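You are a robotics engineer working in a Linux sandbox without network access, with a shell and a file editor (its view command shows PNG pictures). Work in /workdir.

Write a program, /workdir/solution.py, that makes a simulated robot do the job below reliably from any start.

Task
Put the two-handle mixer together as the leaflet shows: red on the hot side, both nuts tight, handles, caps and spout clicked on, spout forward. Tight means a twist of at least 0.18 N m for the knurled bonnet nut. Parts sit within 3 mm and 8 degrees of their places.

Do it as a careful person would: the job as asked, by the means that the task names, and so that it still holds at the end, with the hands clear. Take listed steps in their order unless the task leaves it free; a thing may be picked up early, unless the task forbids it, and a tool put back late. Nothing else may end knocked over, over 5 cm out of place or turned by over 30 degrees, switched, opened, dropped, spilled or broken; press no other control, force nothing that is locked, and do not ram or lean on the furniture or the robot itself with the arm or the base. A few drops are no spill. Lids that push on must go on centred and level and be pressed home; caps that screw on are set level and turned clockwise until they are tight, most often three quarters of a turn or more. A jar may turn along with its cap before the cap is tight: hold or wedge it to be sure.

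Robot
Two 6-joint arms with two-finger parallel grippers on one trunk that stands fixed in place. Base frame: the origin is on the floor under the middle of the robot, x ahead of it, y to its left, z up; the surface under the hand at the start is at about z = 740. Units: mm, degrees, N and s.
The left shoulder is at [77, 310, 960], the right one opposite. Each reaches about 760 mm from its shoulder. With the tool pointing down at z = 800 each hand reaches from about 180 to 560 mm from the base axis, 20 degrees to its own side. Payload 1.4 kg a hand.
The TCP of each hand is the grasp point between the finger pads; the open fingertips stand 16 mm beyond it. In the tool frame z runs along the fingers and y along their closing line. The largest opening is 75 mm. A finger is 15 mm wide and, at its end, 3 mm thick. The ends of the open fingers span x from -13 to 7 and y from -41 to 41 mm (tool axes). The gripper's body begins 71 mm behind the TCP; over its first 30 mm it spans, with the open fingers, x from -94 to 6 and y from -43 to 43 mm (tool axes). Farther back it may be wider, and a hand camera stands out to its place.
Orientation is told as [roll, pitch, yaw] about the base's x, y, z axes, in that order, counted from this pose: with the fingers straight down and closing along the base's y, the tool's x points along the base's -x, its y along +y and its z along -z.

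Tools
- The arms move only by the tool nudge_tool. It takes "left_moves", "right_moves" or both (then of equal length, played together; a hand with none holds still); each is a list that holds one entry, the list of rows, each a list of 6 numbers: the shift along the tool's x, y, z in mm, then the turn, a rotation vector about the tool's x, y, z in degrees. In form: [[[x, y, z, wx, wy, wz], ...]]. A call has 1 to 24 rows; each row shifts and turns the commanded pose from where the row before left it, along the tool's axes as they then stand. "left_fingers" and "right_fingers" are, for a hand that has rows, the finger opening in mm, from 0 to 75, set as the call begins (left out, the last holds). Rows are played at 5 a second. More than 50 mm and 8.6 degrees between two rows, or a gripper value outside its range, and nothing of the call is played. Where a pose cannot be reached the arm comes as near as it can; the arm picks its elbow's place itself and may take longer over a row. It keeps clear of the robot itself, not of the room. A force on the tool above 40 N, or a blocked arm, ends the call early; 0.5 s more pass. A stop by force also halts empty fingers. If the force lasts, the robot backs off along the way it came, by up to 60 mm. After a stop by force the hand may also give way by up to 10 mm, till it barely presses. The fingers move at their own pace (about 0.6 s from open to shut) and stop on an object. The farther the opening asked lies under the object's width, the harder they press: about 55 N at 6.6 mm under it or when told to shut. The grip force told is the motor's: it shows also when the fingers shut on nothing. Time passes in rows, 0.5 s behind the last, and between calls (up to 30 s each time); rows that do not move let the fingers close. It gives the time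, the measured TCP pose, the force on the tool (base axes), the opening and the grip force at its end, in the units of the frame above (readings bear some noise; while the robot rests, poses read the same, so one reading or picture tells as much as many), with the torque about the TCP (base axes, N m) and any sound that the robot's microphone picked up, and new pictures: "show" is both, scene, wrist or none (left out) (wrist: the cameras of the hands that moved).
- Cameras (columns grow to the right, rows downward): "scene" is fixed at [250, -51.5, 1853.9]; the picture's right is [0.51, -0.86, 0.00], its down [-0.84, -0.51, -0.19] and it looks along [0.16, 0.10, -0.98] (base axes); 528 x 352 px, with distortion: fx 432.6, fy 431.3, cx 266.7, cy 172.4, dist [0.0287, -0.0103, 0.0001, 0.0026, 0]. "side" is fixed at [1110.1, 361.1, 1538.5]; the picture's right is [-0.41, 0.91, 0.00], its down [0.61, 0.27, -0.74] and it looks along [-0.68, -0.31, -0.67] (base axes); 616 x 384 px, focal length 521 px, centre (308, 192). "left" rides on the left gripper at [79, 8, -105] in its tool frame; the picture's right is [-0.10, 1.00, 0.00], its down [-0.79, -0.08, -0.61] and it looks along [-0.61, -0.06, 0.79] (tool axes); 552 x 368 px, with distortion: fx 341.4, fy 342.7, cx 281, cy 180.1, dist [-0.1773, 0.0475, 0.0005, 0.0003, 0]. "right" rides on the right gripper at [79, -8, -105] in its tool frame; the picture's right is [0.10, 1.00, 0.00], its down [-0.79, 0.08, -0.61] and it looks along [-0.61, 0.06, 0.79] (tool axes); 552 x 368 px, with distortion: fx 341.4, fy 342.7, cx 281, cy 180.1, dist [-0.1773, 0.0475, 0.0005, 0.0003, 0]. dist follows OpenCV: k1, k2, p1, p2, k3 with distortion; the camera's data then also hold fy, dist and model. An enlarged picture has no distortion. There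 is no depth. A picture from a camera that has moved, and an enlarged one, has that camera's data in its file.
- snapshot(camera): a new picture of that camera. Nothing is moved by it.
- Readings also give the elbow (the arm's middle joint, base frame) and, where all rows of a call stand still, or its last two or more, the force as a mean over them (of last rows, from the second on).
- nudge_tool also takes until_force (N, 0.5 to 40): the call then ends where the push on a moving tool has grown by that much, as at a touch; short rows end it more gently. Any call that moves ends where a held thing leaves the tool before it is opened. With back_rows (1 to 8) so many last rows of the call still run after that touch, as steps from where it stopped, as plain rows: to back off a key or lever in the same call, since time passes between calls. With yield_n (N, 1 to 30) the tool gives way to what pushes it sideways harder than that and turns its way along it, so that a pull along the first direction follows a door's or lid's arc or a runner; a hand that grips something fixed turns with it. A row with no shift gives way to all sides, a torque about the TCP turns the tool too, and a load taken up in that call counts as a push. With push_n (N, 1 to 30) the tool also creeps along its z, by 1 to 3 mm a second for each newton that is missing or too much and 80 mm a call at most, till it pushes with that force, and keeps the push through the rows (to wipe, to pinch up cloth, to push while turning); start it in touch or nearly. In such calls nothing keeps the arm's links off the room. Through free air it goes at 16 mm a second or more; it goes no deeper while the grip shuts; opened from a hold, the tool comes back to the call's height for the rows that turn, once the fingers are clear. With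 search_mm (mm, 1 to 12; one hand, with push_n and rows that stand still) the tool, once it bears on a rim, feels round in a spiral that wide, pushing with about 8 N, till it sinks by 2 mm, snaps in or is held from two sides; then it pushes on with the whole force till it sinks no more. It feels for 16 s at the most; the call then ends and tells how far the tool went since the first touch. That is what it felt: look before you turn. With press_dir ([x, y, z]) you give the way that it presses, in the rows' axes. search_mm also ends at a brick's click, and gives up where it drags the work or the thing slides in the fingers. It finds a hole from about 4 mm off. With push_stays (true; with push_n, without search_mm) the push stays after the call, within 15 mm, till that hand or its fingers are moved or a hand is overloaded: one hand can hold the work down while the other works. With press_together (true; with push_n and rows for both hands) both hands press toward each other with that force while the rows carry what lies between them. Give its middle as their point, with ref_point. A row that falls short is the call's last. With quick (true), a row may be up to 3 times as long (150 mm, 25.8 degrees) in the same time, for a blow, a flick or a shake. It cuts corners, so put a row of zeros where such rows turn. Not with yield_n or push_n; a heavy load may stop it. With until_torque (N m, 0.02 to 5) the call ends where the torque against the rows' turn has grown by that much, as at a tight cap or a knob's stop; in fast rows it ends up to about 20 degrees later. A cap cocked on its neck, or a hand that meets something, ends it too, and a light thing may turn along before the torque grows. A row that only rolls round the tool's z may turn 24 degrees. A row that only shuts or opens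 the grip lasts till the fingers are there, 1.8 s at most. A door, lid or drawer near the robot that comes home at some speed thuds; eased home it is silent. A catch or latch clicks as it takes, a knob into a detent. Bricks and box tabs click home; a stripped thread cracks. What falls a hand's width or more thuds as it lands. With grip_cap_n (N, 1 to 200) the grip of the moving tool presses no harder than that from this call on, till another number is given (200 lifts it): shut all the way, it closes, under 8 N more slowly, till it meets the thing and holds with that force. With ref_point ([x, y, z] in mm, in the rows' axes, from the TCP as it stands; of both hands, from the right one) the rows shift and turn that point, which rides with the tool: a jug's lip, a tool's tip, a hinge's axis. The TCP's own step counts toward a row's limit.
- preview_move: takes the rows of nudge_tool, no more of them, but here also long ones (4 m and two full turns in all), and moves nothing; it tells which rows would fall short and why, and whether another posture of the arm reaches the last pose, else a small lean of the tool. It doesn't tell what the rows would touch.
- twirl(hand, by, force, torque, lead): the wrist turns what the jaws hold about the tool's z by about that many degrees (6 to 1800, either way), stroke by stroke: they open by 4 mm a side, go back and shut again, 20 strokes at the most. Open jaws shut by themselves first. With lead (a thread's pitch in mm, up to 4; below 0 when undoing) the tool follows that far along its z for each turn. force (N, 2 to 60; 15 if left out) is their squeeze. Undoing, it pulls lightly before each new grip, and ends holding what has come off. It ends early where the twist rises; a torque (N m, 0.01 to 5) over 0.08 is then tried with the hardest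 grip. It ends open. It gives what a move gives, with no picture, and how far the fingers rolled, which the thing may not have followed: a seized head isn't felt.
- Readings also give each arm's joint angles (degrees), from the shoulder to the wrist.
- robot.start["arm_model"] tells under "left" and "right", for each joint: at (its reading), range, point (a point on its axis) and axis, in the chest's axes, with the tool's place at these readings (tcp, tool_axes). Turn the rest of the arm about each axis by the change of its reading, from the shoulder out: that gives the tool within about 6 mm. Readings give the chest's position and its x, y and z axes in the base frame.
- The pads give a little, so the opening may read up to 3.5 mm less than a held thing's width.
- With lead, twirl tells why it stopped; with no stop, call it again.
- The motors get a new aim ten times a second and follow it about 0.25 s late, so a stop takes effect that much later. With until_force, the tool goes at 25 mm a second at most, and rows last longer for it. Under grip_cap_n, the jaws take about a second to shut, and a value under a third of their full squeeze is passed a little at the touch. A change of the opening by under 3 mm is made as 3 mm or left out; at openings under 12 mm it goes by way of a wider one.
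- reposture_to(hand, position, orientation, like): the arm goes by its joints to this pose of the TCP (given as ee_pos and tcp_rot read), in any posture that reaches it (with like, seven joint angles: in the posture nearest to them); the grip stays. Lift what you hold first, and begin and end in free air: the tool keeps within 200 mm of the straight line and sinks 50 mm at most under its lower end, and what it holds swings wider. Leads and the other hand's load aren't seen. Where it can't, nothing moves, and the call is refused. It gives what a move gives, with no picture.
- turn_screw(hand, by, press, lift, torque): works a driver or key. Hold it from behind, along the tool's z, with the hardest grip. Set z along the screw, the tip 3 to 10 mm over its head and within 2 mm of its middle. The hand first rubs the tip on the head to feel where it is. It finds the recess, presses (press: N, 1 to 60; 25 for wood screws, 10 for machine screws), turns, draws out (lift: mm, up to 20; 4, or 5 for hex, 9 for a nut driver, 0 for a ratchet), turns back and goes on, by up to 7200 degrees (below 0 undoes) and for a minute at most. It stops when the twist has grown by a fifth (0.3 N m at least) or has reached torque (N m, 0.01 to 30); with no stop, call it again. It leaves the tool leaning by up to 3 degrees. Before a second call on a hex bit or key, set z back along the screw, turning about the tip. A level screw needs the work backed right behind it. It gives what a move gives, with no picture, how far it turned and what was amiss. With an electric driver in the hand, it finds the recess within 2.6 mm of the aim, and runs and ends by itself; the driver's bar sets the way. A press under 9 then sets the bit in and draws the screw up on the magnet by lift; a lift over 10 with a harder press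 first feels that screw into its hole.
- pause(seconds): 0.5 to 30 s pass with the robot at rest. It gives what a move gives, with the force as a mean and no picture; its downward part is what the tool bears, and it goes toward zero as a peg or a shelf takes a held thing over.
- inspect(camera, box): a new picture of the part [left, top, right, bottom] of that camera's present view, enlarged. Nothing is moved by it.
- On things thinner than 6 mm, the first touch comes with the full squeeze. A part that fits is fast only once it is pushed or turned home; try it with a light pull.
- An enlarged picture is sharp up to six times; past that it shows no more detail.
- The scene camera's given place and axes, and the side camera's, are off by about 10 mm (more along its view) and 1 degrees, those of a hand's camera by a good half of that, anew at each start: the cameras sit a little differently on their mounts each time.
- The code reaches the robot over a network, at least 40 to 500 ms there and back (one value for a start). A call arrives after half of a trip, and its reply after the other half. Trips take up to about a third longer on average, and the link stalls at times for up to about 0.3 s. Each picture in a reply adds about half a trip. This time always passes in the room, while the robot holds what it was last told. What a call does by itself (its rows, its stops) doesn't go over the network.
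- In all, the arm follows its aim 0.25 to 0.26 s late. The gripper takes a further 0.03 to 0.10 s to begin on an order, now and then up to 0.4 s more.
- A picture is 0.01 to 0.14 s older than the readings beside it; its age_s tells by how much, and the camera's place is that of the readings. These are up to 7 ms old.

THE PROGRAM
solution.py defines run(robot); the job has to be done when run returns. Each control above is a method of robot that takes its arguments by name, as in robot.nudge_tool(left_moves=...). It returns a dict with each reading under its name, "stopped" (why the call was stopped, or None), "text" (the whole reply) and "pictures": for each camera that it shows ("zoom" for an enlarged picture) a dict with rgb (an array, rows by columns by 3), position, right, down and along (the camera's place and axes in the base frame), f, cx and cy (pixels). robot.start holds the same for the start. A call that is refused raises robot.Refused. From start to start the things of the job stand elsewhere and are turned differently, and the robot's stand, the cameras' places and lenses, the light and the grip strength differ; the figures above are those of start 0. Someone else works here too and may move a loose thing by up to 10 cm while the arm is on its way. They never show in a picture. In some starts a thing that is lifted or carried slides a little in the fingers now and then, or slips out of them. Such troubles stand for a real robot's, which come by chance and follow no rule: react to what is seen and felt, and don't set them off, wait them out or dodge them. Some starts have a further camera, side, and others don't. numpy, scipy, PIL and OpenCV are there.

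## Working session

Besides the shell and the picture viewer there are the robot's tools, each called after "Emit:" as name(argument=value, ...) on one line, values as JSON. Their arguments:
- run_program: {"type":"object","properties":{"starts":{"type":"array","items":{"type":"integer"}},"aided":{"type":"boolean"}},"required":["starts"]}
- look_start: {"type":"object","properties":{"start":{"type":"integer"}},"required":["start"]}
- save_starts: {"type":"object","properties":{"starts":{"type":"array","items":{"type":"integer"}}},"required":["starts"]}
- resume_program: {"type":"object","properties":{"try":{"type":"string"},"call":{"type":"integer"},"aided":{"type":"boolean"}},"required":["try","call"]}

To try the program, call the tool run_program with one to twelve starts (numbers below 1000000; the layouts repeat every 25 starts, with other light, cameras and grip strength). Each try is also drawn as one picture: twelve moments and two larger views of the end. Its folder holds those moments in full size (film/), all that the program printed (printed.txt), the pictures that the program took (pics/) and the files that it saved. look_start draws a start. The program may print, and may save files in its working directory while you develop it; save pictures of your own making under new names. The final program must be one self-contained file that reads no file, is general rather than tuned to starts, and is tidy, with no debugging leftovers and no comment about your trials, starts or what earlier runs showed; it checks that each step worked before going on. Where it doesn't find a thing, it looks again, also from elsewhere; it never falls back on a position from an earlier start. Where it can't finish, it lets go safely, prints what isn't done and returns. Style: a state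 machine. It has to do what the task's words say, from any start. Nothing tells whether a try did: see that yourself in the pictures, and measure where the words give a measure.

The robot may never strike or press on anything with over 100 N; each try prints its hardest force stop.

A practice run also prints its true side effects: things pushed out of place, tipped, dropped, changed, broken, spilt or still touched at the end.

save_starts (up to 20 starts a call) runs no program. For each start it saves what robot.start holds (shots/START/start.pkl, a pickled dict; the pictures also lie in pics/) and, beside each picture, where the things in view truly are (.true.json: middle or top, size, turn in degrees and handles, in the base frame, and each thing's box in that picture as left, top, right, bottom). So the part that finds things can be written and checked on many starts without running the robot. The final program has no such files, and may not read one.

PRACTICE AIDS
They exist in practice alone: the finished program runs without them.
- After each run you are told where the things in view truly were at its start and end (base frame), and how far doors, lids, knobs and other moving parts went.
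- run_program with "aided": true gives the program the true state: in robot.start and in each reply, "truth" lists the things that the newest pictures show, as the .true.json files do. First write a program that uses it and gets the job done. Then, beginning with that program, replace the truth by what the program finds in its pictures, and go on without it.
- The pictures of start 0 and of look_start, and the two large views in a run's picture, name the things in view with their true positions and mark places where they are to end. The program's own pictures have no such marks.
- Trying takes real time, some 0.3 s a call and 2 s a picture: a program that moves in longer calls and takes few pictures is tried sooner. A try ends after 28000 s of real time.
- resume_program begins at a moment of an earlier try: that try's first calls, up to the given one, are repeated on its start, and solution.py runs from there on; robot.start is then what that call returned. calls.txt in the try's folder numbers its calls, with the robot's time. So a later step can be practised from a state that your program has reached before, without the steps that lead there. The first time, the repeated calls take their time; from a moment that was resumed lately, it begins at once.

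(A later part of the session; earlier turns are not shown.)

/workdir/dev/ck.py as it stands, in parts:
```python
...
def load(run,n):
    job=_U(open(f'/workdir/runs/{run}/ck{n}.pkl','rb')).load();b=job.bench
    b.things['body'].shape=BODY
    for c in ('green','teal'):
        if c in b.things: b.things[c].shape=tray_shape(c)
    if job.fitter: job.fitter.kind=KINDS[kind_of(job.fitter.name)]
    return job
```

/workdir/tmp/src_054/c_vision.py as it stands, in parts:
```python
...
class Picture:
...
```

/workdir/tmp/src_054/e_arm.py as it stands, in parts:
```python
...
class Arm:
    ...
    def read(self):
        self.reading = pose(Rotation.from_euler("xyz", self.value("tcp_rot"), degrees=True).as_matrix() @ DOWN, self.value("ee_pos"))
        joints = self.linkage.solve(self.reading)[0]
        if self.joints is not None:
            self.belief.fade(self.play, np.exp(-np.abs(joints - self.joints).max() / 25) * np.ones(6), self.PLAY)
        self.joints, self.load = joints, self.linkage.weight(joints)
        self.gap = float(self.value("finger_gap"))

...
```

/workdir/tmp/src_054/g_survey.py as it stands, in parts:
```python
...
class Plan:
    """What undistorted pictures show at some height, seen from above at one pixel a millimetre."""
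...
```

```bash
cd /workdir && cat src/i_parts.py
```

```text
# ---------------------------------------------------------------- taking parts and setting them down


@dataclass
class Kind:
    tips: tuple         # how high up the part the fingertips hold it, the usual height first,
    waist: float        # and how high when it has fallen over
    width: float        # its width there
    squeeze: float
    lean: float         # the lean of the hand that suits it
    lift: float         # the rise that frees it from its holder
    entry: float        # its foot's height over the table where it meets its partner,
    rest: float         # where the hand can lower it to,
    home: float         # and where it is in place
    partner: str = ""   # the part that it goes onto, if not the body
    fastening: str = ""


KINDS = {
    "seat": Kind((5.5, 7.5), 7, 16.2, 8, 5, 15, 86, 81, 52),
    "cartridge": Kind((35,), 38, 11.4, 200, 25, 35, 86, 62, 62),
    "nut": Kind((6, 10), 10, 32.4, 55, 0, 15, 124, 83, 78, "cartridge", "screw"),
    "bell": Kind((30, 38), 28, 45, 30, 15, 15, 124, 52, 52, "cartridge"),
    "handle": Kind((12, 22), 20, 43.4, 200, 10, 15, 124, 109, 108, "cartridge", "press"),
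    "cap": Kind((10, 12), 11, 22, 200, 5, 15, 139, 133, 132.5, "handle", "press"),
    "spout": Kind((52,), 60, 16.4, 200, 25, 50, 76.5, 53, 52, "", "press"),
    "rod": Kind((87,), 91, 13.6, 30, 25, 50, 73, 52, 52),
}
LONG = ("cartridge", "spout", "rod")          # these go in with the hand at a slant, too
LOW_LEANS = np.linspace(-37, 45, 11)          # the leans at which the fingertips can reach the table
DETOUR = -65                                  # what a grasp is worth if the part must be set down and taken anew
SLIDING = np.array([0.2, 4, 4, 8, 1.5, 3])    # how a part can slide between the pads


@dataclass
class Grasp:
    arm: Arm
    yaw: float
    lean: float
    tip: float
    gap: float
    direct: bool    # whether the part can be put in as it is then held


class Handler:
    """Takes a part, however it lies, and sets it down again."""

    def __init__(self, surveyor, name):
        self.surveyor, self.bench, self.name, self.kind = surveyor, surveyor.bench, name, KINDS[kind_of(name)]
        self.grasp, self.arm, self.axes, self.slack = None, None, np.eye(3), 0.0
        self.tried, self.deeper = [], 0.0    # each time that the fingers shut over the part, they next go deeper

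    @property
    def part(self):
        return self.bench.things.get(self.name)

    @property
    def held(self):
        return self.kind.width - 4.5 < self.arm.gap < self.kind.width + 2.5 + self.slack

    @property
    def carrying(self):
        return bool(self.part) and self.arm is not None and self.part.parent is self.arm

    def sliding(self, sigmas):
        return about(self.grasp.tip * UP, sigmas, self.axes)

    def hold(self, T, yaw, lean, tip):
        """The hand's pose for the part at T. A leaning hand goes a little farther, for its pads narrow toward their ends."""
        if tilt(T) < UPRIGHT:
            farther = 0.1 * max(lean - 20, 0), 0, 3 * math.sin(math.radians(lean)) - 1 - self.deeper
            return shift(*rot((0, 0, yaw)) @ farther) @ grasp_pose(T, tip, yaw, lean)
        if tilt(T) < 180 - UPRIGHT:
            yaw += wrap(2 * (bearing(T[:3, 2]) - yaw)) / 2
        hand = grasp_pose(T, tip, yaw, lean) @ shift(z=np.clip(self.kind.width / 5, 2.5, 8))
        sunk = apply(T, self.part.shape.skin)[:, 2].min() + 1 - apply(hand, FINGER[0])[:, 2].min()
        return shift(z=max(sunk, 0)) @ hand

    def cornered(self, T):
        """The tray in whose corner a seat stands so deep that no finger gets in beside it, or None."""
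        trays = [self.bench.things[colour] for colour in SOCKETS.keys() & self.bench.things.keys() if kind_of(self.name) == "seat"]
        return next((tray for tray in trays if np.abs(np.abs((inverse(tray.T) @ T)[:2, 3]) - (98, 108)).max() < 10), None)

    def ways_round(self, arm, T):
        """The yaws, leans, heights and spare openings at which fingers can close on the part at T."""
        yaws, tray = 15 * round(arm.facing(T[:3, 3]) / 15) + np.arange(-90, 91, 15), self.cornered(T)
        if tilt(T) > UPRIGHT:
            return yaws if tilt(T) > 180 - UPRIGHT else bearing(T[:3, 2]) + np.array([0, 180]), LOW_LEANS, [self.kind.waist], (24, 15)
        if tray:    # across the corner, both fingertips ride on the rim
            outward = tray.T[:2, :2] @ np.sign((inverse(tray.T) @ T)[:2, 3])
            return [bearing(outward), bearing(-outward)], range(0, 51, 5), [5.7], [12]
        return [bearing(T[:3, 1])] if self.name == "spout" else yaws, range(0, 51, 5), self.kind.tips, (22, 14, 8)

    def steadiest(self, grip):
        """The lean at which the part, held by grip, is best set down, and how far it is then from resting."""
        goal = RESTS[kind_of(self.name)][0]
        return min((round(abs(tilt(pose(aim(0, lean), (0, 0, 0)) @ inverse(grip)) - goal)), abs(lean), lean)
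                   for lean in np.arange(LOW_LEANS[0], LOW_LEANS[-1] + 1, 2))[::2]

    def placing(self, arm, grip):
        """What a grip is worth for what the part is taken for."""
        raise NotImplementedError

    def choose_grasp(self):
        """The grasp that suits both the taking and what follows: putting the part in, or first setting it down."""
        bench, kind, T = self.bench, self.kind, self.part.T
        standing, options, best = tilt(T) < UPRIGHT, [], (-np.inf, None)
        ignore = (self.part, standing and self.cornered(T))
        for arm in bench.arms.values():
            yaws, leans, tips, spares = self.ways_round(arm, T)
            for lean, tip in itertools.product(leans, tips):
                after = None
                for yaw in yaws:
                    hold = self.hold(T, yaw, lean, tip)
                    room = min(arm.room(each) for each in (hold, shift(z=kind.lift) @ hold, hold @ shift(z=-45)))
                    if room < 8:
                        continue
                    if after is None or not standing:
                        grip = inverse(T) @ hold
                        after = self.placing(arm, grip), DETOUR - self.steadiest(grip)[0]
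                    alike = sum(old.arm is arm and old.tip == tip and abs(wrap(old.yaw - yaw)) < 20 for old in self.tried)
                    worth = max(after) + 0.2 * min(room, 25) - 0.05 * abs(wrap(yaw - arm.facing(T[:3, 3]))) - 4 * alike**2
                    off = abs(lean - kind.lean)
                    worth -= 0.25 * off + 0.02 * max(off - 15, 0) ** 2 + 8 * (tip != tips[0]) if standing else 0.15 * abs(lean)
                    options += [(worth + 0.25 * spare, Grasp(arm, yaw, lean, tip, min(kind.width + spare, 75), after[0] > after[1]))
                                for spare in spares]
        for worth, grasp in sorted(options, key=lambda option: -option[0]):
            if worth > best[0]:
                hold, gap = self.hold(T, grasp.yaw, grasp.lean, grasp.tip), grasp.gap
                stages = [(30, gap), (12, gap), (0, gap), (0, (gap + kind.width) / 2), (0, kind.width)]
                clear = min(bench.clearance(grasp.arm, [hold @ shift(z=-back)], opening, ignore, False)[0] for back, opening in stages)
                if self.name == "spout" and not standing:
                    clear = min(clear, 3 + hand_shape(round(kind.width + 3), grasp.arm.side).distance(apply(inverse(hold), self.part.skin)).min())
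                worth += 2 * min(clear - 7, 0) + 8 * min(clear - 2.5, 0) + 30 * min(clear, 0)
                if worth > best[0]:
                    best = worth, grasp
                    dbg('   option', round(worth), grasp.arm.name, round(grasp.yaw), grasp.lean, grasp.tip, grasp.gap, grasp.direct, round(clear, 1))
        if not best[1]:
            raise Trouble(f"the {self.name} is out of reach")
        return best[1]

    def grip(self, grasp):
        part, kind, arm = self.part, self.kind, grasp.arm
        self.grasp, self.arm, self.slack = grasp, arm, 5.0 * (tilt(part.T) > UPRIGHT)
        self.tried.append(grasp)
        self.bench.close_in(arm, part, lambda: self.hold(part.T, grasp.yaw, grasp.lean, grasp.tip), grasp.gap)
        arm.stay(7, fingers=0, grip_cap_n=kind.squeeze)
        dbg('shut', arm.gap, arm.value('gripper_force'))
        if not self.held or arm.gap > kind.width + 0.9 + self.slack:
            self.deeper = min(self.deeper + 1.5 * (arm.gap < 3), 4.5)
            raise Trouble(f"the fingers did not close cleanly on the {self.name}")
        # Shutting has centred the part and squared it to the pads.
        T = inverse(arm.T) @ part.T
        spin = bearing(-T[1, :3])
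        self.axes = rot((0, 0, 90 * round(spin / 90) if self.name == "spout" else 0))
        R = T[:3, :3] @ rot((0, 0, spin))
        R = rot(np.degrees(np.cross(R[:, 0], (0, -1, 0)))) @ R @ self.axes.T
        middle = apply(T, grasp.tip * UP) * (1, 0, 1)
        part.put(arm, pose(R, middle - grasp.tip * R[:, 2]), self.sliding([0.2, 1.2, 1.2, 3, 0.7, 2]))

    def lift(self, height):
        """Draws the part straight up."""
        arm, start, point = self.arm, self.arm.T, self.part.local[:3, 3]
        for rise in np.linspace(0, height, 4)[1:]:
            stopped = arm.move(shift(z=rise) @ start, step=4)["stopped"]
            dbg('lift', rise, arm.miss(shift(z=rise) @ start, point), arm.value('contact_force'))
            if stopped or not self.held:
                self.part.hand_over(None, np.zeros(6))
                raise Trouble(f"the {self.name} does not come along")
            if tilt(self.part.T) < UPRIGHT:
                arm.trim(shift(z=rise) @ start, point, 0.5)

    def slanting(self, T):
        """The hand's pose that takes a lying part from as near its top as the table allows."""
        return self.hold(T, bearing(T[:3, 2]) + 180, LOW_LEANS[-1], self.kind.waist)

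    def free_spot(self):
        """The hand's pose that stands the part, as upright as can be, where there is room to take it anew."""
        bench, arm, part = self.bench, self.arm, self.part
        lean, options, best = self.steadiest(inverse(part.local))[1], [], (-np.inf, None)
        T = pose(aim(0, lean), (0, 0, 0)) @ part.local
        lies = tilt(T) > 60
        takers = [each for each in bench.arms.values() if lies and self.placing(each, inverse(T) @ self.slanting(T)) > DETOUR + 20]
        for x, y, aside in itertools.product(range(230, 481, 25), range(-400, 401, 25), range(-90, 91, 30)):
            T = pose(aim(arm.facing((x, y)) + aside, lean), (x, y, TABLE + 15))
            if arm.room(T) > 15:
                away = length(T[:2, 3] - arm.linkage.foot[:2])
                options.append((-0.02 * length(T[:3, 3] - arm.T[:3, 3]) - 0.04 * abs(away - 330) + 0.1 * abs(aside), T))
        for worth, T in sorted(options, key=lambda option: -option[0]):
            skin = apply(T @ part.local, part.shape.skin)
            ground = self.surveyor.footing(skin.mean(0)[:2], 0)[0]
            T = shift(z=ground - skin[:, 2].min()) @ T
            poses = [T, T @ shift(z=-25)] + [self.slanting(T @ part.local)] * lies
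            worth -= 60 * (lies and all(each.room(poses[-1] @ shift(z=-40)) < 15 for each in takers or bench.arms.values()))
            if worth > best[0] and ground < TABLE + 10 and arm.room(T) > 10:
                clear = min(bench.clearance(arm, poses, 75, floor=False).min(), bench.clearance(arm, [T], floor=False, load=part)[0])
                if clear > 5 and worth + 2 * (clear - 30) > best[0]:
                    best = worth + 2 * (clear - 30), T
        if best[1] is None:
            raise Trouble(f"there is no room to set the {self.name} down")
        dbg('spot', best[1][:3, 3].round(), 'lean', lean, 'worth', best[0], 'tilt', tilt(best[1] @ part.local))
        return best[1]

    def set_down(self):
        bench, arm, part = self.bench, self.arm, self.part
        bench.park(bench.other(arm))
        T = self.free_spot()
        bench.travel(arm, shift(z=30) @ T, rest=2)
        for height in (8, -1):
            arm.move(shift(z=height) @ T, step=4, rest=1)
            arm.settle(shift(z=height) @ T, TIP, 3, 1.5, 3)
        arm.stay(5, fingers=self.kind.width + 20)
        part.hand_over(None, np.zeros(6))
        back = arm.T @ shift(z=-25)
        arm.move(back, back, shift(z=40) @ back, step=6)


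# ---------------------------------------------------------------- putting parts in

PROBES = [(0, 0), (0, 0), (0, 1.3), (0, -1.3), (1.2, 0), (-1.2, 0), (0, 2.6), (0, -2.6)]


class Fitter(Handler):
    """One part on its way into the mixer."""

    def __init__(self, surveyor, name):
        super().__init__(surveyor, name)
        side, things = name.split()[0], self.bench.things
        self.site = WELLS.get(side, GUIDE if name == "rod" else (0, 0))
        self.body, self.partner = things["body"], things[f"{side} {self.kind.partner}"] if self.kind.partner else None
        self.watchers, self.turn, self.fast = [], 0.0, not self.kind.fastening
        self.empty_well = surveyor.brightness(self.site) if kind_of(name) == "seat" else 0

    def target(self, height, turn=0.0):
        """The part's pose on the axis that it goes onto."""
        if self.partner:
            return self.partner.T @ flat(0, 0, height - KINDS[self.kind.partner].home, turn)
        return self.body.T @ flat(*self.site, height, turn)

    def hand_at(self, height, aside=(0, 0)):
        return self.target(height, self.turn) @ shift(*aside) @ inverse(self.part.local)

    @property
    def height(self):
        return (inverse(self.target(0)) @ self.part.T)[2, 3]

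    def sits(self, top, across, degrees):
        """Whether the part stands on its axis, no higher than top."""
        T = inverse(self.body.T @ shift(*self.site)) @ self.part.T
        return self.kind.home - 4 < T[2, 3] < top and length(T[:2, 3]) < across and tilt(T) < degrees

    @property
    def askew(self):
        return self.name == "spout" and abs(bearing((inverse(self.body.T) @ self.part.T)[:3, 0])) > 6

    @property
    def snapped(self):
        """Whether the part was heard to snap on, and not to pop off since."""
        return self.bench.link.heard.rfind("snap") > self.bench.link.heard.rfind("pop")

    @property
    def in_place(self):
        return self.fast and not self.askew and self.sits(self.kind.home + 2.5, 2.5, 6)

    def sunk(self):
        """Whether the part is a seat that has gone into its well, which the black rubber darkens."""
        return self.empty_well > 0 and self.surveyor.brightness(self.site) < 0.45 * self.empty_well

    def best_turn(self, arm, grip):
        """What it is worth, and how the part is best turned, to put it in when held by grip."""
        kind, best = self.kind, (-np.inf, 0.0)
        around = [thing for thing in self.bench.things.values() if thing is self.part or thing is self.body
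                  or thing.parent is self.body and length(thing.local[:2, 3] - self.site) < 10]
        options = []
        for turn in (0, -44, 44, -51, 51, -58, 58) if self.name == "spout" else range(-180, 180, 10):
            holds = [self.target(height, turn) @ grip for height in (kind.entry + 15, kind.rest)]
            twisted = abs(wrap(bearing(holds[0][:3, 1]) - 90 - arm.facing(holds[0][:3, 3])))
            room = min(arm.room(T) for T in holds) if twisted < 100 and holds[0][2, 2] < -0.5 else 0
            if room > 8:
                options.append((0.2 * min(room, 30) - 0.05 * twisted - 20 * (self.name == "spout" and turn != 0), turn, holds))
        for worth, turn, holds in sorted(options, key=lambda option: -option[0]):
            if worth > best[0]:
                clear = self.bench.clearance(arm, holds, kind.width + 8, around).min()
                best = max(best, (worth + 2 * min(clear - 8, 0) + 20 * min(clear, 0), turn))
        return best

    def placing(self, arm, grip):
        suits = kind_of(self.name) in LONG or tilt(self.part.T) < UPRIGHT and 180 - tilt(grip) < (28 if kind_of(self.name) == "seat" else 55)
        return self.best_turn(arm, grip)[0] if suits else -np.inf

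    def fetch(self):
        on_site = self.sits(self.kind.entry, 10, UPRIGHT)
        self.grip(self.choose_grasp())
        self.lift(self.kind.entry + 10 - self.height if on_site else self.kind.lift)

    def take_up(self):
        """Takes hold of a part that has already gone in, to finish it."""
        self.grip(self.choose_grasp())
        self.watchers, self.bench.link.heard = [self.arm], ""
        self.turn = 0.0 if self.name == "spout" else bearing((inverse(self.target(0)) @ self.part.T)[:3, 0])
        self.arm.move(self.hand_at(self.height), step=4, turn=4, rest=2)

    def look(self):
        """Learns from close pictures how the part lies in the fingers and where it has to go."""
        bench, kind = self.bench, self.kind
        site = apply(self.target(0), np.r_[circle(18, kind.entry - 25), circle(18, kind.entry)])
        pictures = [arm.camera.close_up(np.r_[self.part.skin, site]) for arm in self.watchers]
        placed = sum(bench.see(pictures, thing) for thing in (self.body, self.partner) if thing)
        seen = any(bench.see(pictures, self.part, self.sliding(SLIDING * more), 0.22) for more in (1, 2.5))
        if not (seen and placed and self.held):
            raise Trouble(f"the {self.name} is not to be seen over its place")

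    def offer(self):
        """Carries the part to just above its place, where the free hand's camera watches from the side."""
        bench, arm, above = self.bench, self.arm, self.kind.entry + 15
        self.turn = self.best_turn(arm, inverse(self.part.local))[1]
        bench.travel(arm, self.hand_at(above), rest=1)
        way_in = apply(self.target(self.kind.entry), np.outer((0, 5, 10, 20, 40), UP))
        side_view = bench.watch(bench.other(arm), way_in, (self.part, self.body, self.partner), range(-120, -34, 5), (40, 30, 20))
        if not bench.see([arm.camera.picture()] + ([side_view] if side_view else []), self.body, self.body.slid(8)):
            raise Trouble("the body is not where it was")
        self.watchers = [arm] + ([bench.other(arm)] if side_view else [])
        self.look()

    def lower(self, aside):
        """Lets the part down till it rests on something."""
        arm, kind, height = self.arm, self.kind, self.height
        while height > self.height - 9 and height > kind.rest - 14 and not self.snapped:
            height -= 6 if kind.rest + 6 < self.height < kind.entry - 6 else 3
            stopped = arm.move(self.hand_at(height, aside), step=3)["stopped"]
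            dbg('lower %.1f' % height, (inverse(self.target(0, self.turn)) @ self.part.T)[:3, 3].round(1), arm.value('contact_force'))
            if stopped or not self.held:
                raise Trouble(f"the {self.name} was stopped or lost on its way in")
            there, foot = self.hand_at(self.height, aside), self.part.local[:3, 3]
            if self.height > height + 5 and length(arm.miss(there, foot)) > 3:
                return
            if self.height < height + 6:
                arm.trim(there, foot, 0.4)

    def insert(self):
        arm, kind, above = self.arm, self.kind, self.kind.entry + 4
        self.bench.link.heard = ""
        for aside in PROBES:
            arm.move(self.hand_at(above, aside), step=4, rest=1)
            self.bench.link.wait()
            self.look()
            arm.move(self.hand_at(above, aside), step=4, rest=1)
            arm.settle(self.hand_at(above, aside), self.part.local[:3, 3], 0.45)
            lag = arm.lag.copy()
            self.lower(aside)
            if self.height < kind.rest + min(3, 0.6 * (kind.entry - kind.rest)) or self.snapped:
                return
            above, arm.lag = self.height + 6, lag
        raise Trouble(f"the {self.name} does not go in")

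    def press(self):
        """Pushes straight down, harder and harder, till the part snaps on."""
        arm, point = self.arm, self.part.T[:3, 3]
        T, arm.lag = arm.T, np.zeros(6)
        for force in range(8, 54, 3):
            if self.snapped or arm.value("contact_force")[2] > 37:
                break
            stopped = arm.move(T, push=np.array([0, 0, -force, 0, 0, 0]), point=point, step=4, rest=1)["stopped"]
            dbg('press', force, arm.miss(T, TIP), arm.value('contact_force'))
            if stopped or self.carrying and not self.held:
                break
        arm.move(arm.T, step=6)    # the fingers may have slid: going back to T would pull the part off
        return self.snapped

    def press_harder(self):
        """Presses again; on a cap, which gives the pads little hold, with the shut fingertips from above."""
        if kind_of(self.name) == "cap":
            arm, T = self.arm, grasp_pose(self.target(self.kind.rest), 16, bearing(self.arm.T[:3, 1]) - 90, 0)
            self.let_go(self.kind.width + 8)
            arm.move(shift(z=8) @ T, step=5, rest=1)
            arm.settle(shift(z=8) @ T, TIP, 1.0)
            arm.stay(4, fingers=0)
            arm.move(T, step=3, rest=1)
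        return self.press()

    def screw(self):
        """Runs the nut down in half turns of the upright hand, and pulls it tight."""
        arm, kind = self.arm, self.kind
        facing, turned = arm.facing(self.target(0)[:3, 3]), 0.0

        def hand(yaw, low=0.0):
            return grasp_pose(self.target(max(kind.rest - turned * 1.5 / 360, kind.home) - low), kind.tips[0], yaw, 0)

        def arc(first, last, low=0.0):
            return [arm.command_for(hand(yaw, low)) for yaw in np.linspace(first, last, int(abs(last - first) / 8.2) + 2)[1:]]

        def yaw_now():
            return facing + wrap(bearing(arm.T[:3, 1]) - 90 - facing)

        self.let_go(52)
        arm.move(hand(yaw_now()), step=6)
        arm.drive(arc(yaw_now(), facing - 50) + arc(facing - 50, facing - 80))
        free = [arm.value("wrist_torque")[2]]    # what the wrist reads when it turns that way against nothing
        dbg('free', free)
        for _ in range(12):
            arm.drive(arc(yaw_now(), facing + 88))
            arm.settle(hand(facing + 88), TIP, 1.0, 1.5, 4)
            arm.stay(5, fingers=0, grip_cap_n=kind.squeeze)
            if not self.held:
                raise Trouble(f"the fingers missed the {self.name}")
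            first, tight = yaw_now(), False
            arm.move(hand(first, 3))
            stopped = arm.drive(arc(facing + 88, facing - 80, 3), until_torque=0.2)["stopped"]
            dbg('stroke', round(first - yaw_now()), arm.value("wrist_torque")[2], arm.miss(hand(yaw_now()), TIP), arm.gap)
            if stopped:
                yaw = yaw_now()
                for extra in np.arange(4, 25, 2.0):
                    arm.move(hand(yaw - extra, 2), rest=1)
                    dbg('extra', extra, round(yaw - yaw_now(), 1), arm.value("wrist_torque")[2])
                    tight = arm.value("wrist_torque")[2] - np.median(free) > 0.28
                    if tight or yaw_now() < facing - 100:
                        break
            else:
                free.append(arm.value("wrist_torque")[2])
            turned += first - yaw_now()
            arm.move(hand(yaw_now()))
            arm.stay(3, fingers=52)
            if tight:
                dbg('tight', turned)
                return True
            arm.move(hand(yaw_now()), step=6)
        return False

    def fasten(self):
        if not self.fast:
            self.fast = self.screw() if self.kind.fastening == "screw" else self.press() or self.press_harder()
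        if not self.fast:
            raise Trouble(f"the {self.name} does not get fast")

    def mount(self):
        self.part.put(self.body, inverse(self.body.T) @ self.target(self.kind.home, self.turn), [0.3, 0.3, 0.3, 0.5, 0.5, 0.5])

    def let_go(self, gap):
        if self.carrying:
            self.arm.move(self.arm.T, step=4)
            self.arm.stay(4, fingers=gap)
            self.mount()

    def inspect(self):
        """Lets go, backs off, and looks whether the part is in its place."""
        bench, arm, part = self.bench, self.arm, self.part
        self.let_go(self.kind.width + 14)
        back = arm.T @ shift(z=-10)
        picture = arm.camera.picture(arm.move(back, back, shift(z=40) @ back, step=8, rest=3, show="wrist"))
        bench.see([picture], self.body, self.body.slid(8))
        if kind_of(self.name) == "seat":
            return self.sunk()
        if self.kind.fastening == "press":
            self.fast = self.snapped
        part.loosen([0.2, 0.2, 3, 1, 1, 4])
        pictures = [watcher.camera.close_up(part.skin, 45) for watcher in self.watchers]
        bench.see(pictures, self.body)
        seen = bench.see(pictures, part, np.array([2, 2, 8, 5, 5, 10]))
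        dbg('INSPECT', self.name, seen, untwist(inverse(self.body.T @ flat(*self.site, self.kind.home)) @ part.T))
        return seen and self.in_place
```

```bash
cd /workdir && cat dev/x23.py dev/b.sh dev/rel.sh dev/ck.py; ls runs | tail -40; ls runs/065_start332; for r in runs/065_*; do echo $r; grep " body \[" $r/log.txt | head -3; done
```

```text
def pack(p): return dict(T=p.camera.T,data=p.data,png=cv2.imencode('.png',p.raw)[1])
def main(R):
    job=Job(R);b=job.bench;state=job.survey;out={}
    try:
        while job.studied is None:
            state=state()
            if job.surveyor.pictures and 'first' not in out: out['first']=[pack(p) for p in job.surveyor.pictures]
        job.survey();checkpoint(job,'DATA');out['ck']=LOG.n
        out['tiles']=[pack(p) for p in job.surveyor.pictures];out['looks']=[]
    except Trouble as t:
        print('Trouble',t);out['first']=[pack(p) for p in job.surveyor.pictures];out['looks']=[]
    for arm in b.arms.values():
        b.park(b.other(arm))
        for x,y in [(480,250),(330,250)]:
            views=[(yaw*arm.side,lean,380) for lean in range(-10,40,10) for yaw in (0,-40,40)]
            if b.view(arm,np.array([x,y*arm.side,TABLE]),views,75):
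                out['looks'].append(pack(arm.camera.enlarged((0,0),arm.camera.first.size)))
    pickle.dump(out,open('data.pkl','wb'))
#!/bin/bash
# dev/b.sh [experiment.py] [run call]   -> development build
cd /workdir; cat src/*.py dev/tail.py > solution.py
[ -n "$1" ] && [ "$1" != "-" ] && cat "$1" >> solution.py
if [ -n "$2" ]; then python3 - "$2" "$3" >> solution.py <<'P'
import sys,base64,zlib
print('CALL0=%s\nCKPT=%r'%(sys.argv[2],base64.b64encode(zlib.compress(open(f'/workdir/runs/{sys.argv[1]}/ck{sys.argv[2]}.pkl','rb').read())).decode()))
P
fi
python3 -c "import ast;ast.parse(open('/workdir/solution.py').read())"
#!/bin/bash
# dev/rel.sh [out]  -> release build
cd /workdir; out=${1:-solution.py}; cat src/*.py | grep -v '^ *dbg(' > $out
python3 -c "import ast;ast.parse(open('$out').read())"; grep -n "dbg\|open(" $out; python3 -m pyflakes $out 2>/dev/null; wc -l $out
# load a checkpoint offline:  exec(open('dev/ck.py').read()); job=load('039_start24',213)
import pickle,glob,io,time,sys
exec(''.join(open(f).read() for f in sorted(glob.glob('/workdir/src/*.py'))))
np.set_printoptions(precision=2,suppress=True,linewidth=200)
QUIET=False
def dbg(*a):
    if not QUIET: print('   ',*a)
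class _R:
    class Refused(Exception): pass
class _U(pickle.Unpickler):
    def persistent_load(s,p):
        k=p.split(':');return _R() if p=='robot' else SHAPES[k[1]] if k[0]=='shape' else globals()[k[1]] if k[0]=='class' else np.zeros((int(k[1]),int(k[2]),3),np.uint8)
def load(run,n):
    job=_U(open(f'/workdir/runs/{run}/ck{n}.pkl','rb')).load();b=job.bench
    b.things['body'].shape=BODY
    for c in ('green','teal'):
        if c in b.things: b.things[c].shape=tray_shape(c)
    if job.fitter: job.fitter.kind=KINDS[kind_of(job.fitter.name)]
    return job
051_start243
051_start280
051_start288
051_start293
052_start301
052_start303
052_start305
052_start306
052_start308
052_start310
052_start312
052_start314
052_start316
052_start319
054_start215
054_start265
054_start273
054_start319
054_start321
054_start322
054_start323
054_start325
054_start327
054_start329
054_start332
054_start344
056_start215
056_start332
065_start208
065_start215
065_start235
065_start257
065_start258
065_start294
065_start332
065_start343
065_start345
065_start367
065_start375
065_start390
calls.txt
ck0.pkl
ck1.pkl
ck2.pkl
ck21.pkl
ck33.pkl
ck51.pkl
data.pkl
film
film.png
log.pkl
log.txt
p0020.jpg
p0050.jpg
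pics
printed.txt
seen.pkl
solution.py
v0021_s_body.jpg
v0022_l_body.jpg
v0023_l_body.jpg
v0024_l_body.jpg
v0025_l_body.jpg
v0026_l_body.jpg
v0027_l_body.jpg
v0029_r_body.jpg
v0030_r_body.jpg
v0031_r_body.jpg
v0032_r_body.jpg
v0033_r_body.jpg
v0051_s_body.jpg
runs/065_start208
20    body [518.6  15.2 -81.4] {'cold cartridge': [[590, -259]], 'hot handle': [[530, 205]], 'hot cartridge': [[600, 291]], 'cold handle': [[516, -285]], 'cold cap': [[454, -230]], 'hot cap': [[433, 381]], 'bell': [[528, 354], [515, -205]], 'seat': [[437, -327], [359, 167]], 'nut': [[436, 280], [374, -294]]} missing set() doubtful set()
49    body [528.1  14.  -81.7] {'cold cartridge': [[598, -260]], 'hot handle': [[541, 204]], 'hot cartridge': [[611, 289]], 'cold handle': [[524, -286]], 'cold cap': [[463, -231]], 'hot cap': [[445, 381]], 'bell': [[539, 353], [523, -206]], 'seat': [[370, 166], [445, -327], [289, -526]], 'nut': [[447, 279], [382, -294]]} missing set() doubtful set()
runs/065_start215
20    body [575.1  22.8 -90.9] {'cold cap': [[310, -157]], 'cold handle': [[536, -285]], 'hot handle': [[528, 225]], 'hot cap': [[323, 417]], 'seat': [[395, 173], [456, -325]], 'bell': [[537, -206], [542, 343]], 'nut': [[436, -251], [461, 265]], 'cold cartridge': [[611, -261]]} missing {'hot cartridge'} doubtful set()
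50    body [563.6  18.3 -90.4] {'cold cap': [[300, -165]], 'cold handle': [[527, -290]], 'hot handle': [[515, 220]], 'seat': [[382, 167], [447, -331]], 'bell': [[527, -211], [528, 338]], 'hot cap': [[309, 409]], 'cold cartridge': [[602, -265]], 'nut': [[447, 259], [427, -257]]} missing {'hot cartridge'} doubtful {'hot cartridge'}
runs/065_start235
19    body [ 528.7   12.2 -103.5] {'cold cartridge': [[594, -266]], 'hot handle': [[537, 254]], 'seat': [[389, 187], [441, -337]], 'hot cap': [[383, 423]], 'bell': [[517, -213], [540, 334]], 'cold cap': [[421, -194]], 'cold handle': [[520, -294]], 'nut': [[384, 280], [463, -252]], 'hot cartridge': [[612, 271]]} missing set() doubtful set()
48    body [ 530.3   14.2 -102.6] {'hot handle': [[535, 256]], 'cold cartridge': [[599, -263]], 'hot cap': [[379, 423]], 'bell': [[522, -211], [537, 336]], 'seat': [[388, 187], [448, -336]], 'cold cap': [[425, -193]], 'nut': [[382, 280], [469, -251]], 'cold handle': [[526, -292]], 'hot cartridge': [[610, 274]]} missing set() doubtful set()
runs/065_start257
21    body [523.6 -77.5  18.5] {'cold cartridge': [[607, -346]], 'hot cap': [[330, 329]], 'cold cap': [[391, -331]], 'bell': [[532, -292], [527, 259]], 'hot handle': [[534, 111]], 'cold handle': [[533, -372]], 'nut': [[458, -353], [385, 78]], 'seat': [[454, -413], [428, 154]], 'hot cartridge': [[602, 199]]} missing set() doubtful set()
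51    body [521.2 -93.9  17.7] {'cold cartridge': [[601, -364]], 'hot cap': [[333, 314]], 'cold cap': [[385, -346]], 'hot handle': [[534, 94]], 'bell': [[527, -309], [529, 242]], 'seat': [[446, -429], [429, 138]], 'nut': [[451, -368], [385, 63]], 'cold handle': [[526, -389]], 'hot cartridge': [[603, 181]]} missing set() doubtful set()
runs/065_start258
20    body [530.9  26.1 -82.1] {'hot handle': [[545, 215]], 'hot cap': [[451, 393]], 'seat': [[445, -316], [373, 180]], 'bell': [[525, -195], [545, 364]], 'cold cartridge': [[599, -249]], 'hot cartridge': [[615, 300]], 'nut': [[451, 291], [382, -280]]} missing {'cold cap', 'cold handle'} doubtful set()
49    body [532.2  16.5 -82. ] {'hot cap': [[451, 382]], 'hot handle': [[546, 205]], 'seat': [[447, -326], [374, 170]], 'cold cartridge': [[601, -259]], 'bell': [[526, -205], [545, 354]], 'nut': [[452, 281], [384, -290]], 'hot cartridge': [[616, 290]]} missing {'cold cap', 'cold handle'} doubtful {'cold cap', 'cold handle'}
runs/065_start294
21    body [ 528.8 -118.3 -150.6] {'hot cap': [[359, 331]], 'bell': [[529, -301], [523, 246]], 'hot handle': [[524, 166]], 'seat': [[449, -421], [434, 148]], 'cold cartridge': [[604, -356]], 'nut': [[432, -282], [376, 97]], 'hot cartridge': [[598, 186]], 'cold handle': [[529, -381]], 'cold cap': [[383, -358]]} missing set() doubtful set()
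51    body [ 524.  -123.1 -150.4] {'hot cap': [[353, 326]], 'bell': [[525, -306], [517, 241]], 'hot handle': [[518, 161]], 'nut': [[428, -287], [370, 91]], 'cold cartridge': [[600, -360]], 'seat': [[446, -426], [428, 143]], 'hot cartridge': [[592, 182]], 'cold handle': [[525, -386]], 'cold cap': [[379, -363]]} missing set() doubtful set()
runs/065_start332
21    body [497.  -96.8  17.2] {'hot cap': [[312, 315]], 'seat': [[419, -433], [406, 138]], 'hot cartridge': [[581, 178]], 'cold cartridge': [[574, -368]], 'nut': [[361, 62]], 'bell': [[501, -312], [508, 240], [418, -362]], 'hot handle': [[512, 91]]} missing {'cold nut', 'cold cap', 'cold handle'} doubtful set()
51    body [ 514.1 -100.8   17. ] {'hot cap': [[331, 311]], 'seat': [[434, -436], [425, 134]], 'cold cartridge': [[590, -372]], 'hot cartridge': [[600, 174]], 'bell': [[517, -316], [527, 236], [434, -365]], 'nut': [[379, 59]], 'hot handle': [[530, 88]]} missing {'cold nut', 'cold cap', 'cold handle'} doubtful {'cold nut', 'cold cap', 'cold handle'}
runs/065_start343
20    body [513.5  21.4 -95. ] {'cold cartridge': [[597, -252]], 'hot cartridge': [[608, 298]], 'hot handle': [[551, 211]], 'cold handle': [[523, -277]], 'cold cap': [[423, -263]], 'hot cap': [[283, 336]], 'bell': [[523, -198], [534, 359]], 'seat': [[444, -318], [389, 158]], 'nut': [[436, 286], [339, -122]]} missing set() doubtful set()
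49    body [511.2  15.3 -95.1] {'cold cartridge': [[594, -258]], 'hot cartridge': [[607, 292]], 'cold handle': [[520, -284]], 'hot handle': [[549, 205]], 'cold cap': [[420, -269]], 'hot cap': [[281, 330]], 'bell': [[520, -204], [532, 353]], 'nut': [[435, 280], [336, -128]], 'seat': [[441, -324], [387, 152]]} missing set() doubtful set()
runs/065_start345
21    body [521.5 -74.4  48. ] {'cold handle': [[529, -392]], 'cold cap': [[467, -241]], 'hot cap': [[367, 233]], 'hot cartridge': [[598, 179]], 'bell': [[528, -312], [523, 238]], 'hot handle': [[511, 152]], 'seat': [[449, -434], [375, 99]], 'nut': [[386, -336], [291, 196]], 'cold cartridge': [[603, -366]]} missing set() doubtful set()
51    body [513.9 -70.8  47.5] {'hot cap': [[363, 238]], 'cold cap': [[458, -237]], 'cold handle': [[518, -388]], 'hot handle': [[505, 156]], 'hot cartridge': [[593, 182]], 'seat': [[369, 104], [439, -429]], 'bell': [[518, -308], [518, 242]], 'nut': [[376, -331], [286, 202]], 'cold cartridge': [[593, -363]]} missing set() doubtful set()
runs/065_start367
20    body [510.4  77.1 -85.6] {'cold cap': [[431, -114]], 'cold handle': [[530, -230]], 'hot handle': [[540, 265]], 'hot cap': [[277, 355]], 'cold cartridge': [[606, -207]], 'seat': [[450, -269], [396, 195], [616, 269], [545, 439]], 'nut': [[458, 327], [387, -171]], 'bell': [[549, 409], [531, -150]], 'hot cartridge': [[619, 343]]} missing set() doubtful set()
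49    body [511.2  64.1 -85.3] {'cold cartridge': [[608, -219]], 'hot handle': [[539, 251]], 'cold handle': [[532, -243]], 'cold cap': [[433, -127]], 'hot cap': [[277, 341]], 'seat': [[452, -282], [397, 181], [543, 424]], 'nut': [[458, 313], [389, -185]], 'bell': [[548, 396], [533, -163]], 'hot cartridge': [[618, 330]]} missing set() doubtful set()
runs/065_start375
20    body [ 545.9  -49.4 -127.6] {'hot cap': [[464, 368]], 'hot handle': [[536, 222]], 'cold handle': [[536, -338]], 'cold cartridge': [[610, -312]], 'bell': [[535, -258], [532, 292]], 'seat': [[456, -379], [450, 148]], 'nut': [[448, 207], [393, -310]], 'hot cartridge': [[607, 233]]} missing {'cold cap'} doubtful set()
50    body [ 534.4  -52.1 -127.9] {'hot cap': [[455, 366]], 'hot handle': [[527, 220]], 'cold handle': [[522, -341]], 'cold cartridge': [[597, -315]], 'seat': [[442, -382], [440, 146]], 'bell': [[522, -261], [523, 290]], 'nut': [[379, -312], [438, 205]], 'hot cartridge': [[597, 230]]} missing {'cold cap'} doubtful {'cold cap'}
runs/065_start390
20    body [563.9  17.6 -89.9] {'cold cartridge': [[605, -266]], 'cold cap': [[301, -170]], 'hot cartridge': [[601, 279]], 'cold handle': [[531, -292]], 'hot handle': [[513, 220]], 'bell': [[530, -212], [525, 338]], 'nut': [[445, 258], [430, -260]], 'seat': [[380, 164], [452, -333], [598, 204]], 'hot cap': [[303, 406]]} missing set() doubtful set()
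49    body [559.3  19.5 -90.1] {'cold cartridge': [[600, -264]], 'cold cap': [[296, -167]], 'hot cartridge': [[597, 280]], 'hot handle': [[509, 222]], 'cold handle': [[525, -290]], 'bell': [[525, -210], [522, 340]], 'hot cap': [[300, 408]], 'nut': [[441, 260], [424, -258]], 'seat': [[375, 166], [446, -331]]} missing set() doubtful set()
```

```bash
cd /workdir && cat > tmp/h0.py <<'E'
exec(open('dev/ck.py').read())
import json
class Cam:
    def __init__(s,T): s.T=T
def unpack(p,cam=None):
    d=dict(p['data']);d['rgb']=cv2.imdecode(p['png'],cv2.IMREAD_COLOR)
    pic=Picture(d,cam or Cam(p['T']));pic.raw=d['rgb'];return pic
def get(n,run='065'):
    D=pickle.load(open(f'runs/{run}_start{n}/data.pkl','rb'))
    job=load(f'{run}_start{n}',D['ck'])
    job.surveyor.pictures=[unpack(p,job.bench.scene) for p in D['tiles']]
    return job,[unpack(p) for p in D['looks']]
def truth(n):
    return {t['name']:t for t in json.load(open(f'shots/{n}/pics/000_scene.true.json'))['things']}
E
cat > tmp/h1.py <<'E'
exec(open('tmp/h0.py').read())
ims=[]
for n in (332,258,375,215):
    job,looks=get(n)
    p=Plan(job.surveyor.pictures,18).image[60:520,130:1150]
    ims.append(p[::-1,::-1])
im=np.vstack([np.hstack(ims[:1]),np.hstack(ims[1:2])]);cv2.imwrite('tmp/a.png',cv2.resize(im,None,fx=1.5,fy=1.5)[...,::-1])
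im=np.vstack(ims[2:]);cv2.imwrite('tmp/b.png',cv2.resize(im,None,fx=1.5,fy=1.5)[...,::-1])
for k,v in truth(332).items(): print(k,v)
E
python3 tmp/h1.py; cat src/b_shapes.py | sed -n 120,245p
```

```text
faucet body {'name': 'faucet body', 'centre': [519.0, -95.0, 783.0], 'size': [250.0, 110.0, 86.0], 'yaw': 18.0, 'tilt': 0, 'foot_top_z': [740.0, 826.0], 'box': [231, 126, 313, 218]}
rubber seat {'name': 'rubber seat', 'centre': [445.0, -430.0, 749.0], 'size': [16.0, 16.0, 10.0], 'yaw': -90.0, 'tilt': 0, 'foot_top_z': [744.0, 754.0], 'box': [386, 160, 392, 167]}
hot cartridge {'name': 'hot cartridge', 'centre': [600.0, 180.0, 775.0], 'size': [23.0, 23.0, 62.0], 'yaw': -90.0, 'tilt': 0, 'foot_top_z': [744.0, 806.0], 'box': [165, 166, 174, 176]}
cover bell {'name': 'cover bell', 'centre': [525.0, -310.0, 768.0], 'size': [50.0, 50.0, 49.0], 'yaw': -90.0, 'tilt': 0, 'foot_top_z': [744.0, 793.0], 'box': [332, 138, 350, 158]}
cold cartridge {'name': 'cold cartridge', 'centre': [600.0, -365.0, 775.0], 'size': [23.0, 23.0, 62.0], 'yaw': -90.0, 'tilt': 0, 'foot_top_z': [744.0, 806.0], 'box': [346, 113, 354, 125]}
drain lift rod {'name': 'drain lift rod', 'centre': [600.0, 110.0, 794.0], 'size': [14.0, 14.0, 100.0], 'yaw': -90.0, 'tilt': 0, 'foot_top_z': [744.0, 844.0], 'box': [186, 154, 194, 166]}
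knurled bonnet nut {'name': 'knurled bonnet nut', 'centre': [450.0, -370.0, 752.0], 'size': [33.0, 33.0, 17.0], 'yaw': -90.0, 'tilt': 0, 'foot_top_z': [744.0, 761.0], 'box': [363, 161, 376, 173]}
red banded handle {'name': 'red banded handle', 'centre': [531.0, 92.0, 759.0], 'size': [44.0, 44.0, 31.0], 'yaw': -70.0, 'tilt': 0, 'foot_top_z': [744.0, 775.0], 'box': [198, 177, 214, 194]}
hot index cap {'name': 'hot index cap', 'centre': [330.0, 312.0, 748.0], 'size': [22.0, 22.0, 16.0], 'yaw': 46.0, 'tilt': 0, 'foot_top_z': [740.0, 756.0], 'box': [141, 276, 150, 284]}
blue banded handle {'name': 'blue banded handle', 'centre': [525.0, -390.0, 759.0], 'size': [44.0, 44.0, 31.0], 'yaw': -90.0, 'tilt': 0, 'foot_top_z': [744.0, 775.0], 'box': [359, 132, 376, 149]}
cold index cap {'name': 'cold index cap', 'centre': [384.0, -348.0, 748.0], 'size': [22.0, 22.0, 16.0], 'yaw': -13.0, 'tilt': 0, 'foot_top_z': [740.0, 756.0], 'box': [367, 186, 375, 195]}
faucet spout {'name': 'faucet spout', 'centre': [564.0, -435.0, 801.0], 'size': [30.0, 99.0, 116.0], 'yaw': -90.0, 'tilt': 2, 'foot_top_z': [741.0, 861.0], 'box': [367, 102, 391, 134]}
faucet fittings tray {'name': 'faucet fittings tray', 'centre': [525.0, -370.0, 754.0], 'size': [220.0, 240.0, 28.0], 'yaw': -90.0, 'tilt': 0, 'foot_top_z': [740.0, 768.0], 'box': [312, 100, 410, 192]}
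            cross = -(points @ planes[:, :3].T + planes[:, 3] + inset) / rate
            enter, leave = np.where(rate < 0, cross, 0).max(1).clip(0), np.where(rate > 0, cross, 1).min(1)
            hit = np.nonzero((enter < leave) & ~hidden)[0]
            if profile is not None and len(hit):
                at, outer, (bore, floor) = profile
                steps = enter[hit, None] + (leave - enter)[hit, None] * np.linspace(0, 1, 40) ** 1.5
                way = points[hit, None] + rays[hit, None] * steps[..., None]
                r, z = length(way[..., :2] - at), way[..., 2]
                wall = np.minimum(*(np.interp(z + d, outer[:, 1], outer[:, 0]) for d in (-inset, inset)))
                hit = hit[((r < wall - inset) & ((r > bore + inset) | (z < floor - inset) | (bore == 0))).any(1)]
            hidden[hit] = True
        return hidden

    def distance(self, points):
        """How far each point lies outside the solids (never more than it truly does)."""
        least = np.full(len(points), np.inf)
        for planes, profile in self.solids:
            if profile is None:
                gap = (points @ planes[:, :3].T + planes[:, 3]).max(1)
            else:
                at, outer, _ = profile
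                beside = length(points[:, :2] - at)[:, None] - np.maximum(outer[:-1, 0], outer[1:, 0])
                beyond = np.maximum(points[:, 2:] - outer[1:, 1], outer[:-1, 1] - points[:, 2:])
                gap = (np.hypot(beside.clip(0), beyond.clip(0)) + np.maximum(beside, beyond).clip(None, 0)).min(1)
            least = np.minimum(least, gap)
        return least


WELLS = {"hot": (-76, 0), "cold": (76, 0)}
GUIDE = (0, 23)
STEPS = [f"{side} {kind}" for kind in ("seat", "cartridge", "nut", "bell", "handle", "cap") for side in WELLS] + ["spout", "rod"]
TRAY_FLOOR = 3.7
SOCKETS = {"green": {"hot cartridge": (0, 75), "rod": (70, 75)},
           "teal": {"cold cartridge": (-5, 75), "spout": (65, 75)}}


def body_shape():
    shape = Shape().hull(box((-124.5, -54.5, 0), (124.5, 54.5, 35.5)))
    shape.line(rounded(124.8, 54.6, [0] * 4, 35.3), 8, 0.15)
    shape.line(rounded(105, 29.9, (12, 29.9, 29.9, 12), 49.5), 5, 0.15)
    shape.hull(np.array(rounded(105, 29.5, (12, 29, 29, 12), 38)[::3] + rounded(105, 29.5, (12, 29, 29, 12), 49.5)[::3]))
    for at in WELLS.values():
        x0, x1 = at[0] - 20.1, at[0] + 20.1
        shape.line([(x0, -50.4, 37.6), (x1, -50.4, 37.6), (x1, -35.1, 37.6), (x0, -35.1, 37.6), (x0, -50.4, 37.6)], 4)
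        shape.line([(x0, -55.9, 12.9), (x1, -55.9, 12.9), (x1, -55.9, 27.4), (x0, -55.9, 27.4), (x0, -55.9, 12.9)], 5, 0.5)
        shape.turned([(11.8, 51), (11.8, 72), (12.2, 73), (12.2, 85)], (9, 55), at)
        shape.ring(8.5, 84, at).ring(11.3, 86, at).ring(11.8, 51, at, 0.3)
    shape.turned([(14.9, 51), (14.9, 75.5)], (9.5, 55)).ring(9.06, 75.5).ring(14, 76.5).ring(14.9, 51, trust=0.3)
    return shape.turned([(6.2, 51), (6.2, 72.5)], (4, 55), GUIDE).ring(6.2, 72.5, GUIDE).ring(4.3, 72.9, GUIDE)


@cache
def tray_shape(colour):
    shape = Shape()
    shape.line(rounded(110, 120, [10] * 4, 0.5), 8, 0.3).line(rounded(109, 119, [9] * 4, 9), 8, 0.3)
    for sign in (-1, 1):
        shape.hull(box((-109, sign * 116, 0), (109, sign * 119.5, 9.5)))
        shape.hull(box((sign * 106, -119, 0), (sign * 109.5, 119, 9.5)))
    for name, at in SOCKETS[colour].items():
        radius, top = {"rod": (5.5, 28), "spout": (12.3, 26)}.get(name, (11.5, 11))
        shape.turned([(radius, TRAY_FLOOR), (radius, top)], (radius - 2.5, TRAY_FLOOR), at, shown=False)
    return shape


def spout_shape():
    shape = Shape().turned([(8.9, 0), (8.9, 25), (15.05, 25), (15.05, 32.2), (11.9, 35.1), (8.1, 35.1), (8.1, 68.6)])
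    shape.rings((15.05, 25), (15.05, 32.2), (8.4, 0, 0.3), *((8.9, z, 0.3) for z in (6.2, 8.2, 14.2, 16.2)))
    frames = [shift(y=-35.9, z=68.6) @ twist((0, 0, 0, angle, 0, 0)) @ shift(y=35.9) for angle in np.linspace(0, 167, 13)]
    for a, b in zip(frames[:-1], frames[1:]):
        shape.tube(a[:3, 3], b[:3, 3], 8.1, 8.1, 4)
    for a, b in zip(frames[:-2:2], frames[2::2]):
        shape.hull(np.r_[apply(a, circle(7.9, count=8)), apply(b, circle(7.9, count=8))])
    end = frames[-1] @ twist((0, 0, -0.7, -1.2, 0, 0))
    shape.tube(end[:3, 3], apply(end, (0, 0, 13.8)), 10.25, 10.25).ring(10.25, 0, frame=end).ring(10.25, 13.8, frame=end)
    return shape.hull(apply(end, np.r_[circle(10.2, count=10), circle(10.2, 13.8, count=10)]))


FINGER = ([(6, 0, 16), (6, 2.8, 16), (-5.7, 0, 16), (-5.7, 2, 16), (6, 0, -11), (6, 7.6, -11), (-29, 1, -11)],
          [(6, 0, -11), (6, 7.6, -11), (-29, 1, -11), (6, 2, -75), (6, 28, -75), (6, 28, -58), (-80, 4, -75), (-75, 4, -58)])


@cache
def finger_shape(gap):
    """The fingers as their own camera sees them."""
    shape = Shape()
    for sign in (-1, 1):
        def finger(*points):
            return (np.array(points) + (0, gap / 2, 0)) * (1, sign, 1)
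        shape.line(finger((6, 3, 15), (6, 7.6, -11.2), (6, 22.2, -46.4)), 3)
        shape.line(finger((6, 2.4, 16), (6, 0, 16)), 0.6)
        shape.line(finger((5, 0, 16), (-5.7, 0, 16), (-23.8, 0.3, -5), (-50, 2.3, -33)), 2.5)
        shape.hull(finger(*FINGER[0])).hull(finger(*FINGER[1]))
    return shape.hull(box((-94, -43, -101), (6, 43, -68)))


@cache
def hand_shape(gap, side):
    """The room that a hand and its camera need."""
    shape = Shape()
    for sign in (-1, 1):
        for pad, points in zip((0, 2), FINGER):
            shape.hull((np.array(points) + (0, gap / 2, 0)) * (1, sign, 1), pad=pad)
    shape.hull(box((-94, -43, -101), (6, 43, -68)), pad=6).hull(box((-94, -45, -200), (20, 45, -101)), pad=6)
    return shape.hull(box((20, 8 * side - 15, -130), (100, 8 * side + 15, -95)), pad=6)


BODY = body_shape()
SHAPES = {
    "seat": Shape().turned([(8.1, 0), (8.1, 9.3), (7.5, 10)], (3.2, 0)).rings((7.7, 9.7), (8, 0.5), (3.2, 10, 0.3)),
    "cartridge": Shape()
    .turned([(8.2, 0), (8.2, 23.4), (11.45, 23.4), (11.45, 27.2), (5.75, 27.2), (5.75, 46.2), (3.95, 46.2), (3.95, 61.5)])
    .rings((8.1, 1.2), (8.2, 15.85), (8.2, 17.7), (11.45, 23.4), (11.3, 27.2), (5.75, 27.6, 0.3), (3.95, 46.8), (3.05, 61.5)),
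    "nut": Shape().turned([(16.25, 0), (16.25, 16.2), (15.65, 16.9)], (6.5, 0))
    .rings((15.65, 16.9), (6.55, 16.9), (16.25, 0.5, 0.3), (13.7, 0), (12.2, 0.3, 0.3)),
    "bell": Shape().turned([(24.9, 0), (20.9, 45.4), (18.2, 48.85)], (6.6, 0))
    .rings((18.2, 48.85), (6.6, 48.85), (20.9, 45.4, 0.3), (24.85, 0.6, 0.3), (19.3, 0)),
    "handle": Shape()
    .turned([(11.6, 0), (11.6, 8.2), (21.6, 8.2), (21.6, 17.3), (20.35, 17.3), (20.35, 24.1), (21.6, 24.1), (21.6, 30.3), (21.25, 30.9)],
            (8.45, 23.9))
    .rings((21.25, 30.9), (9.7, 30.9), (8.45, 23.9), (20.35, 17.3), (21.6, 24.1, 0.3), (21.6, 8.2, 0.3), (11.6, 0.4, 0.3), (4.2, 0.3, 0.3)),
    "cap": Shape().turned([(8.2, 0), (8.2, 7), (10.9, 7), (10.9, 14.45), (9.45, 16.05)])
    .rings((10.9, 7), (10.9, 14.45), (9.45, 16.05, 0.3), (8.1, 1, 0.3)),
    "spout": spout_shape(),
    "rod": Shape().turned([(2.35, 0), (2.35, 80.7), (6.8, 85), (6.8, 98.1), (4.95, 100)])
    .rings((2.3, 0.2), (6.8, 85, 0.5), (6.8, 98.1), (4.95, 100)),
}[ WARN:0@1.050] global loadsave.cpp:1063 imwrite_ Unsupported depth image for selected encoder is fallbacked to CV_8U.
```

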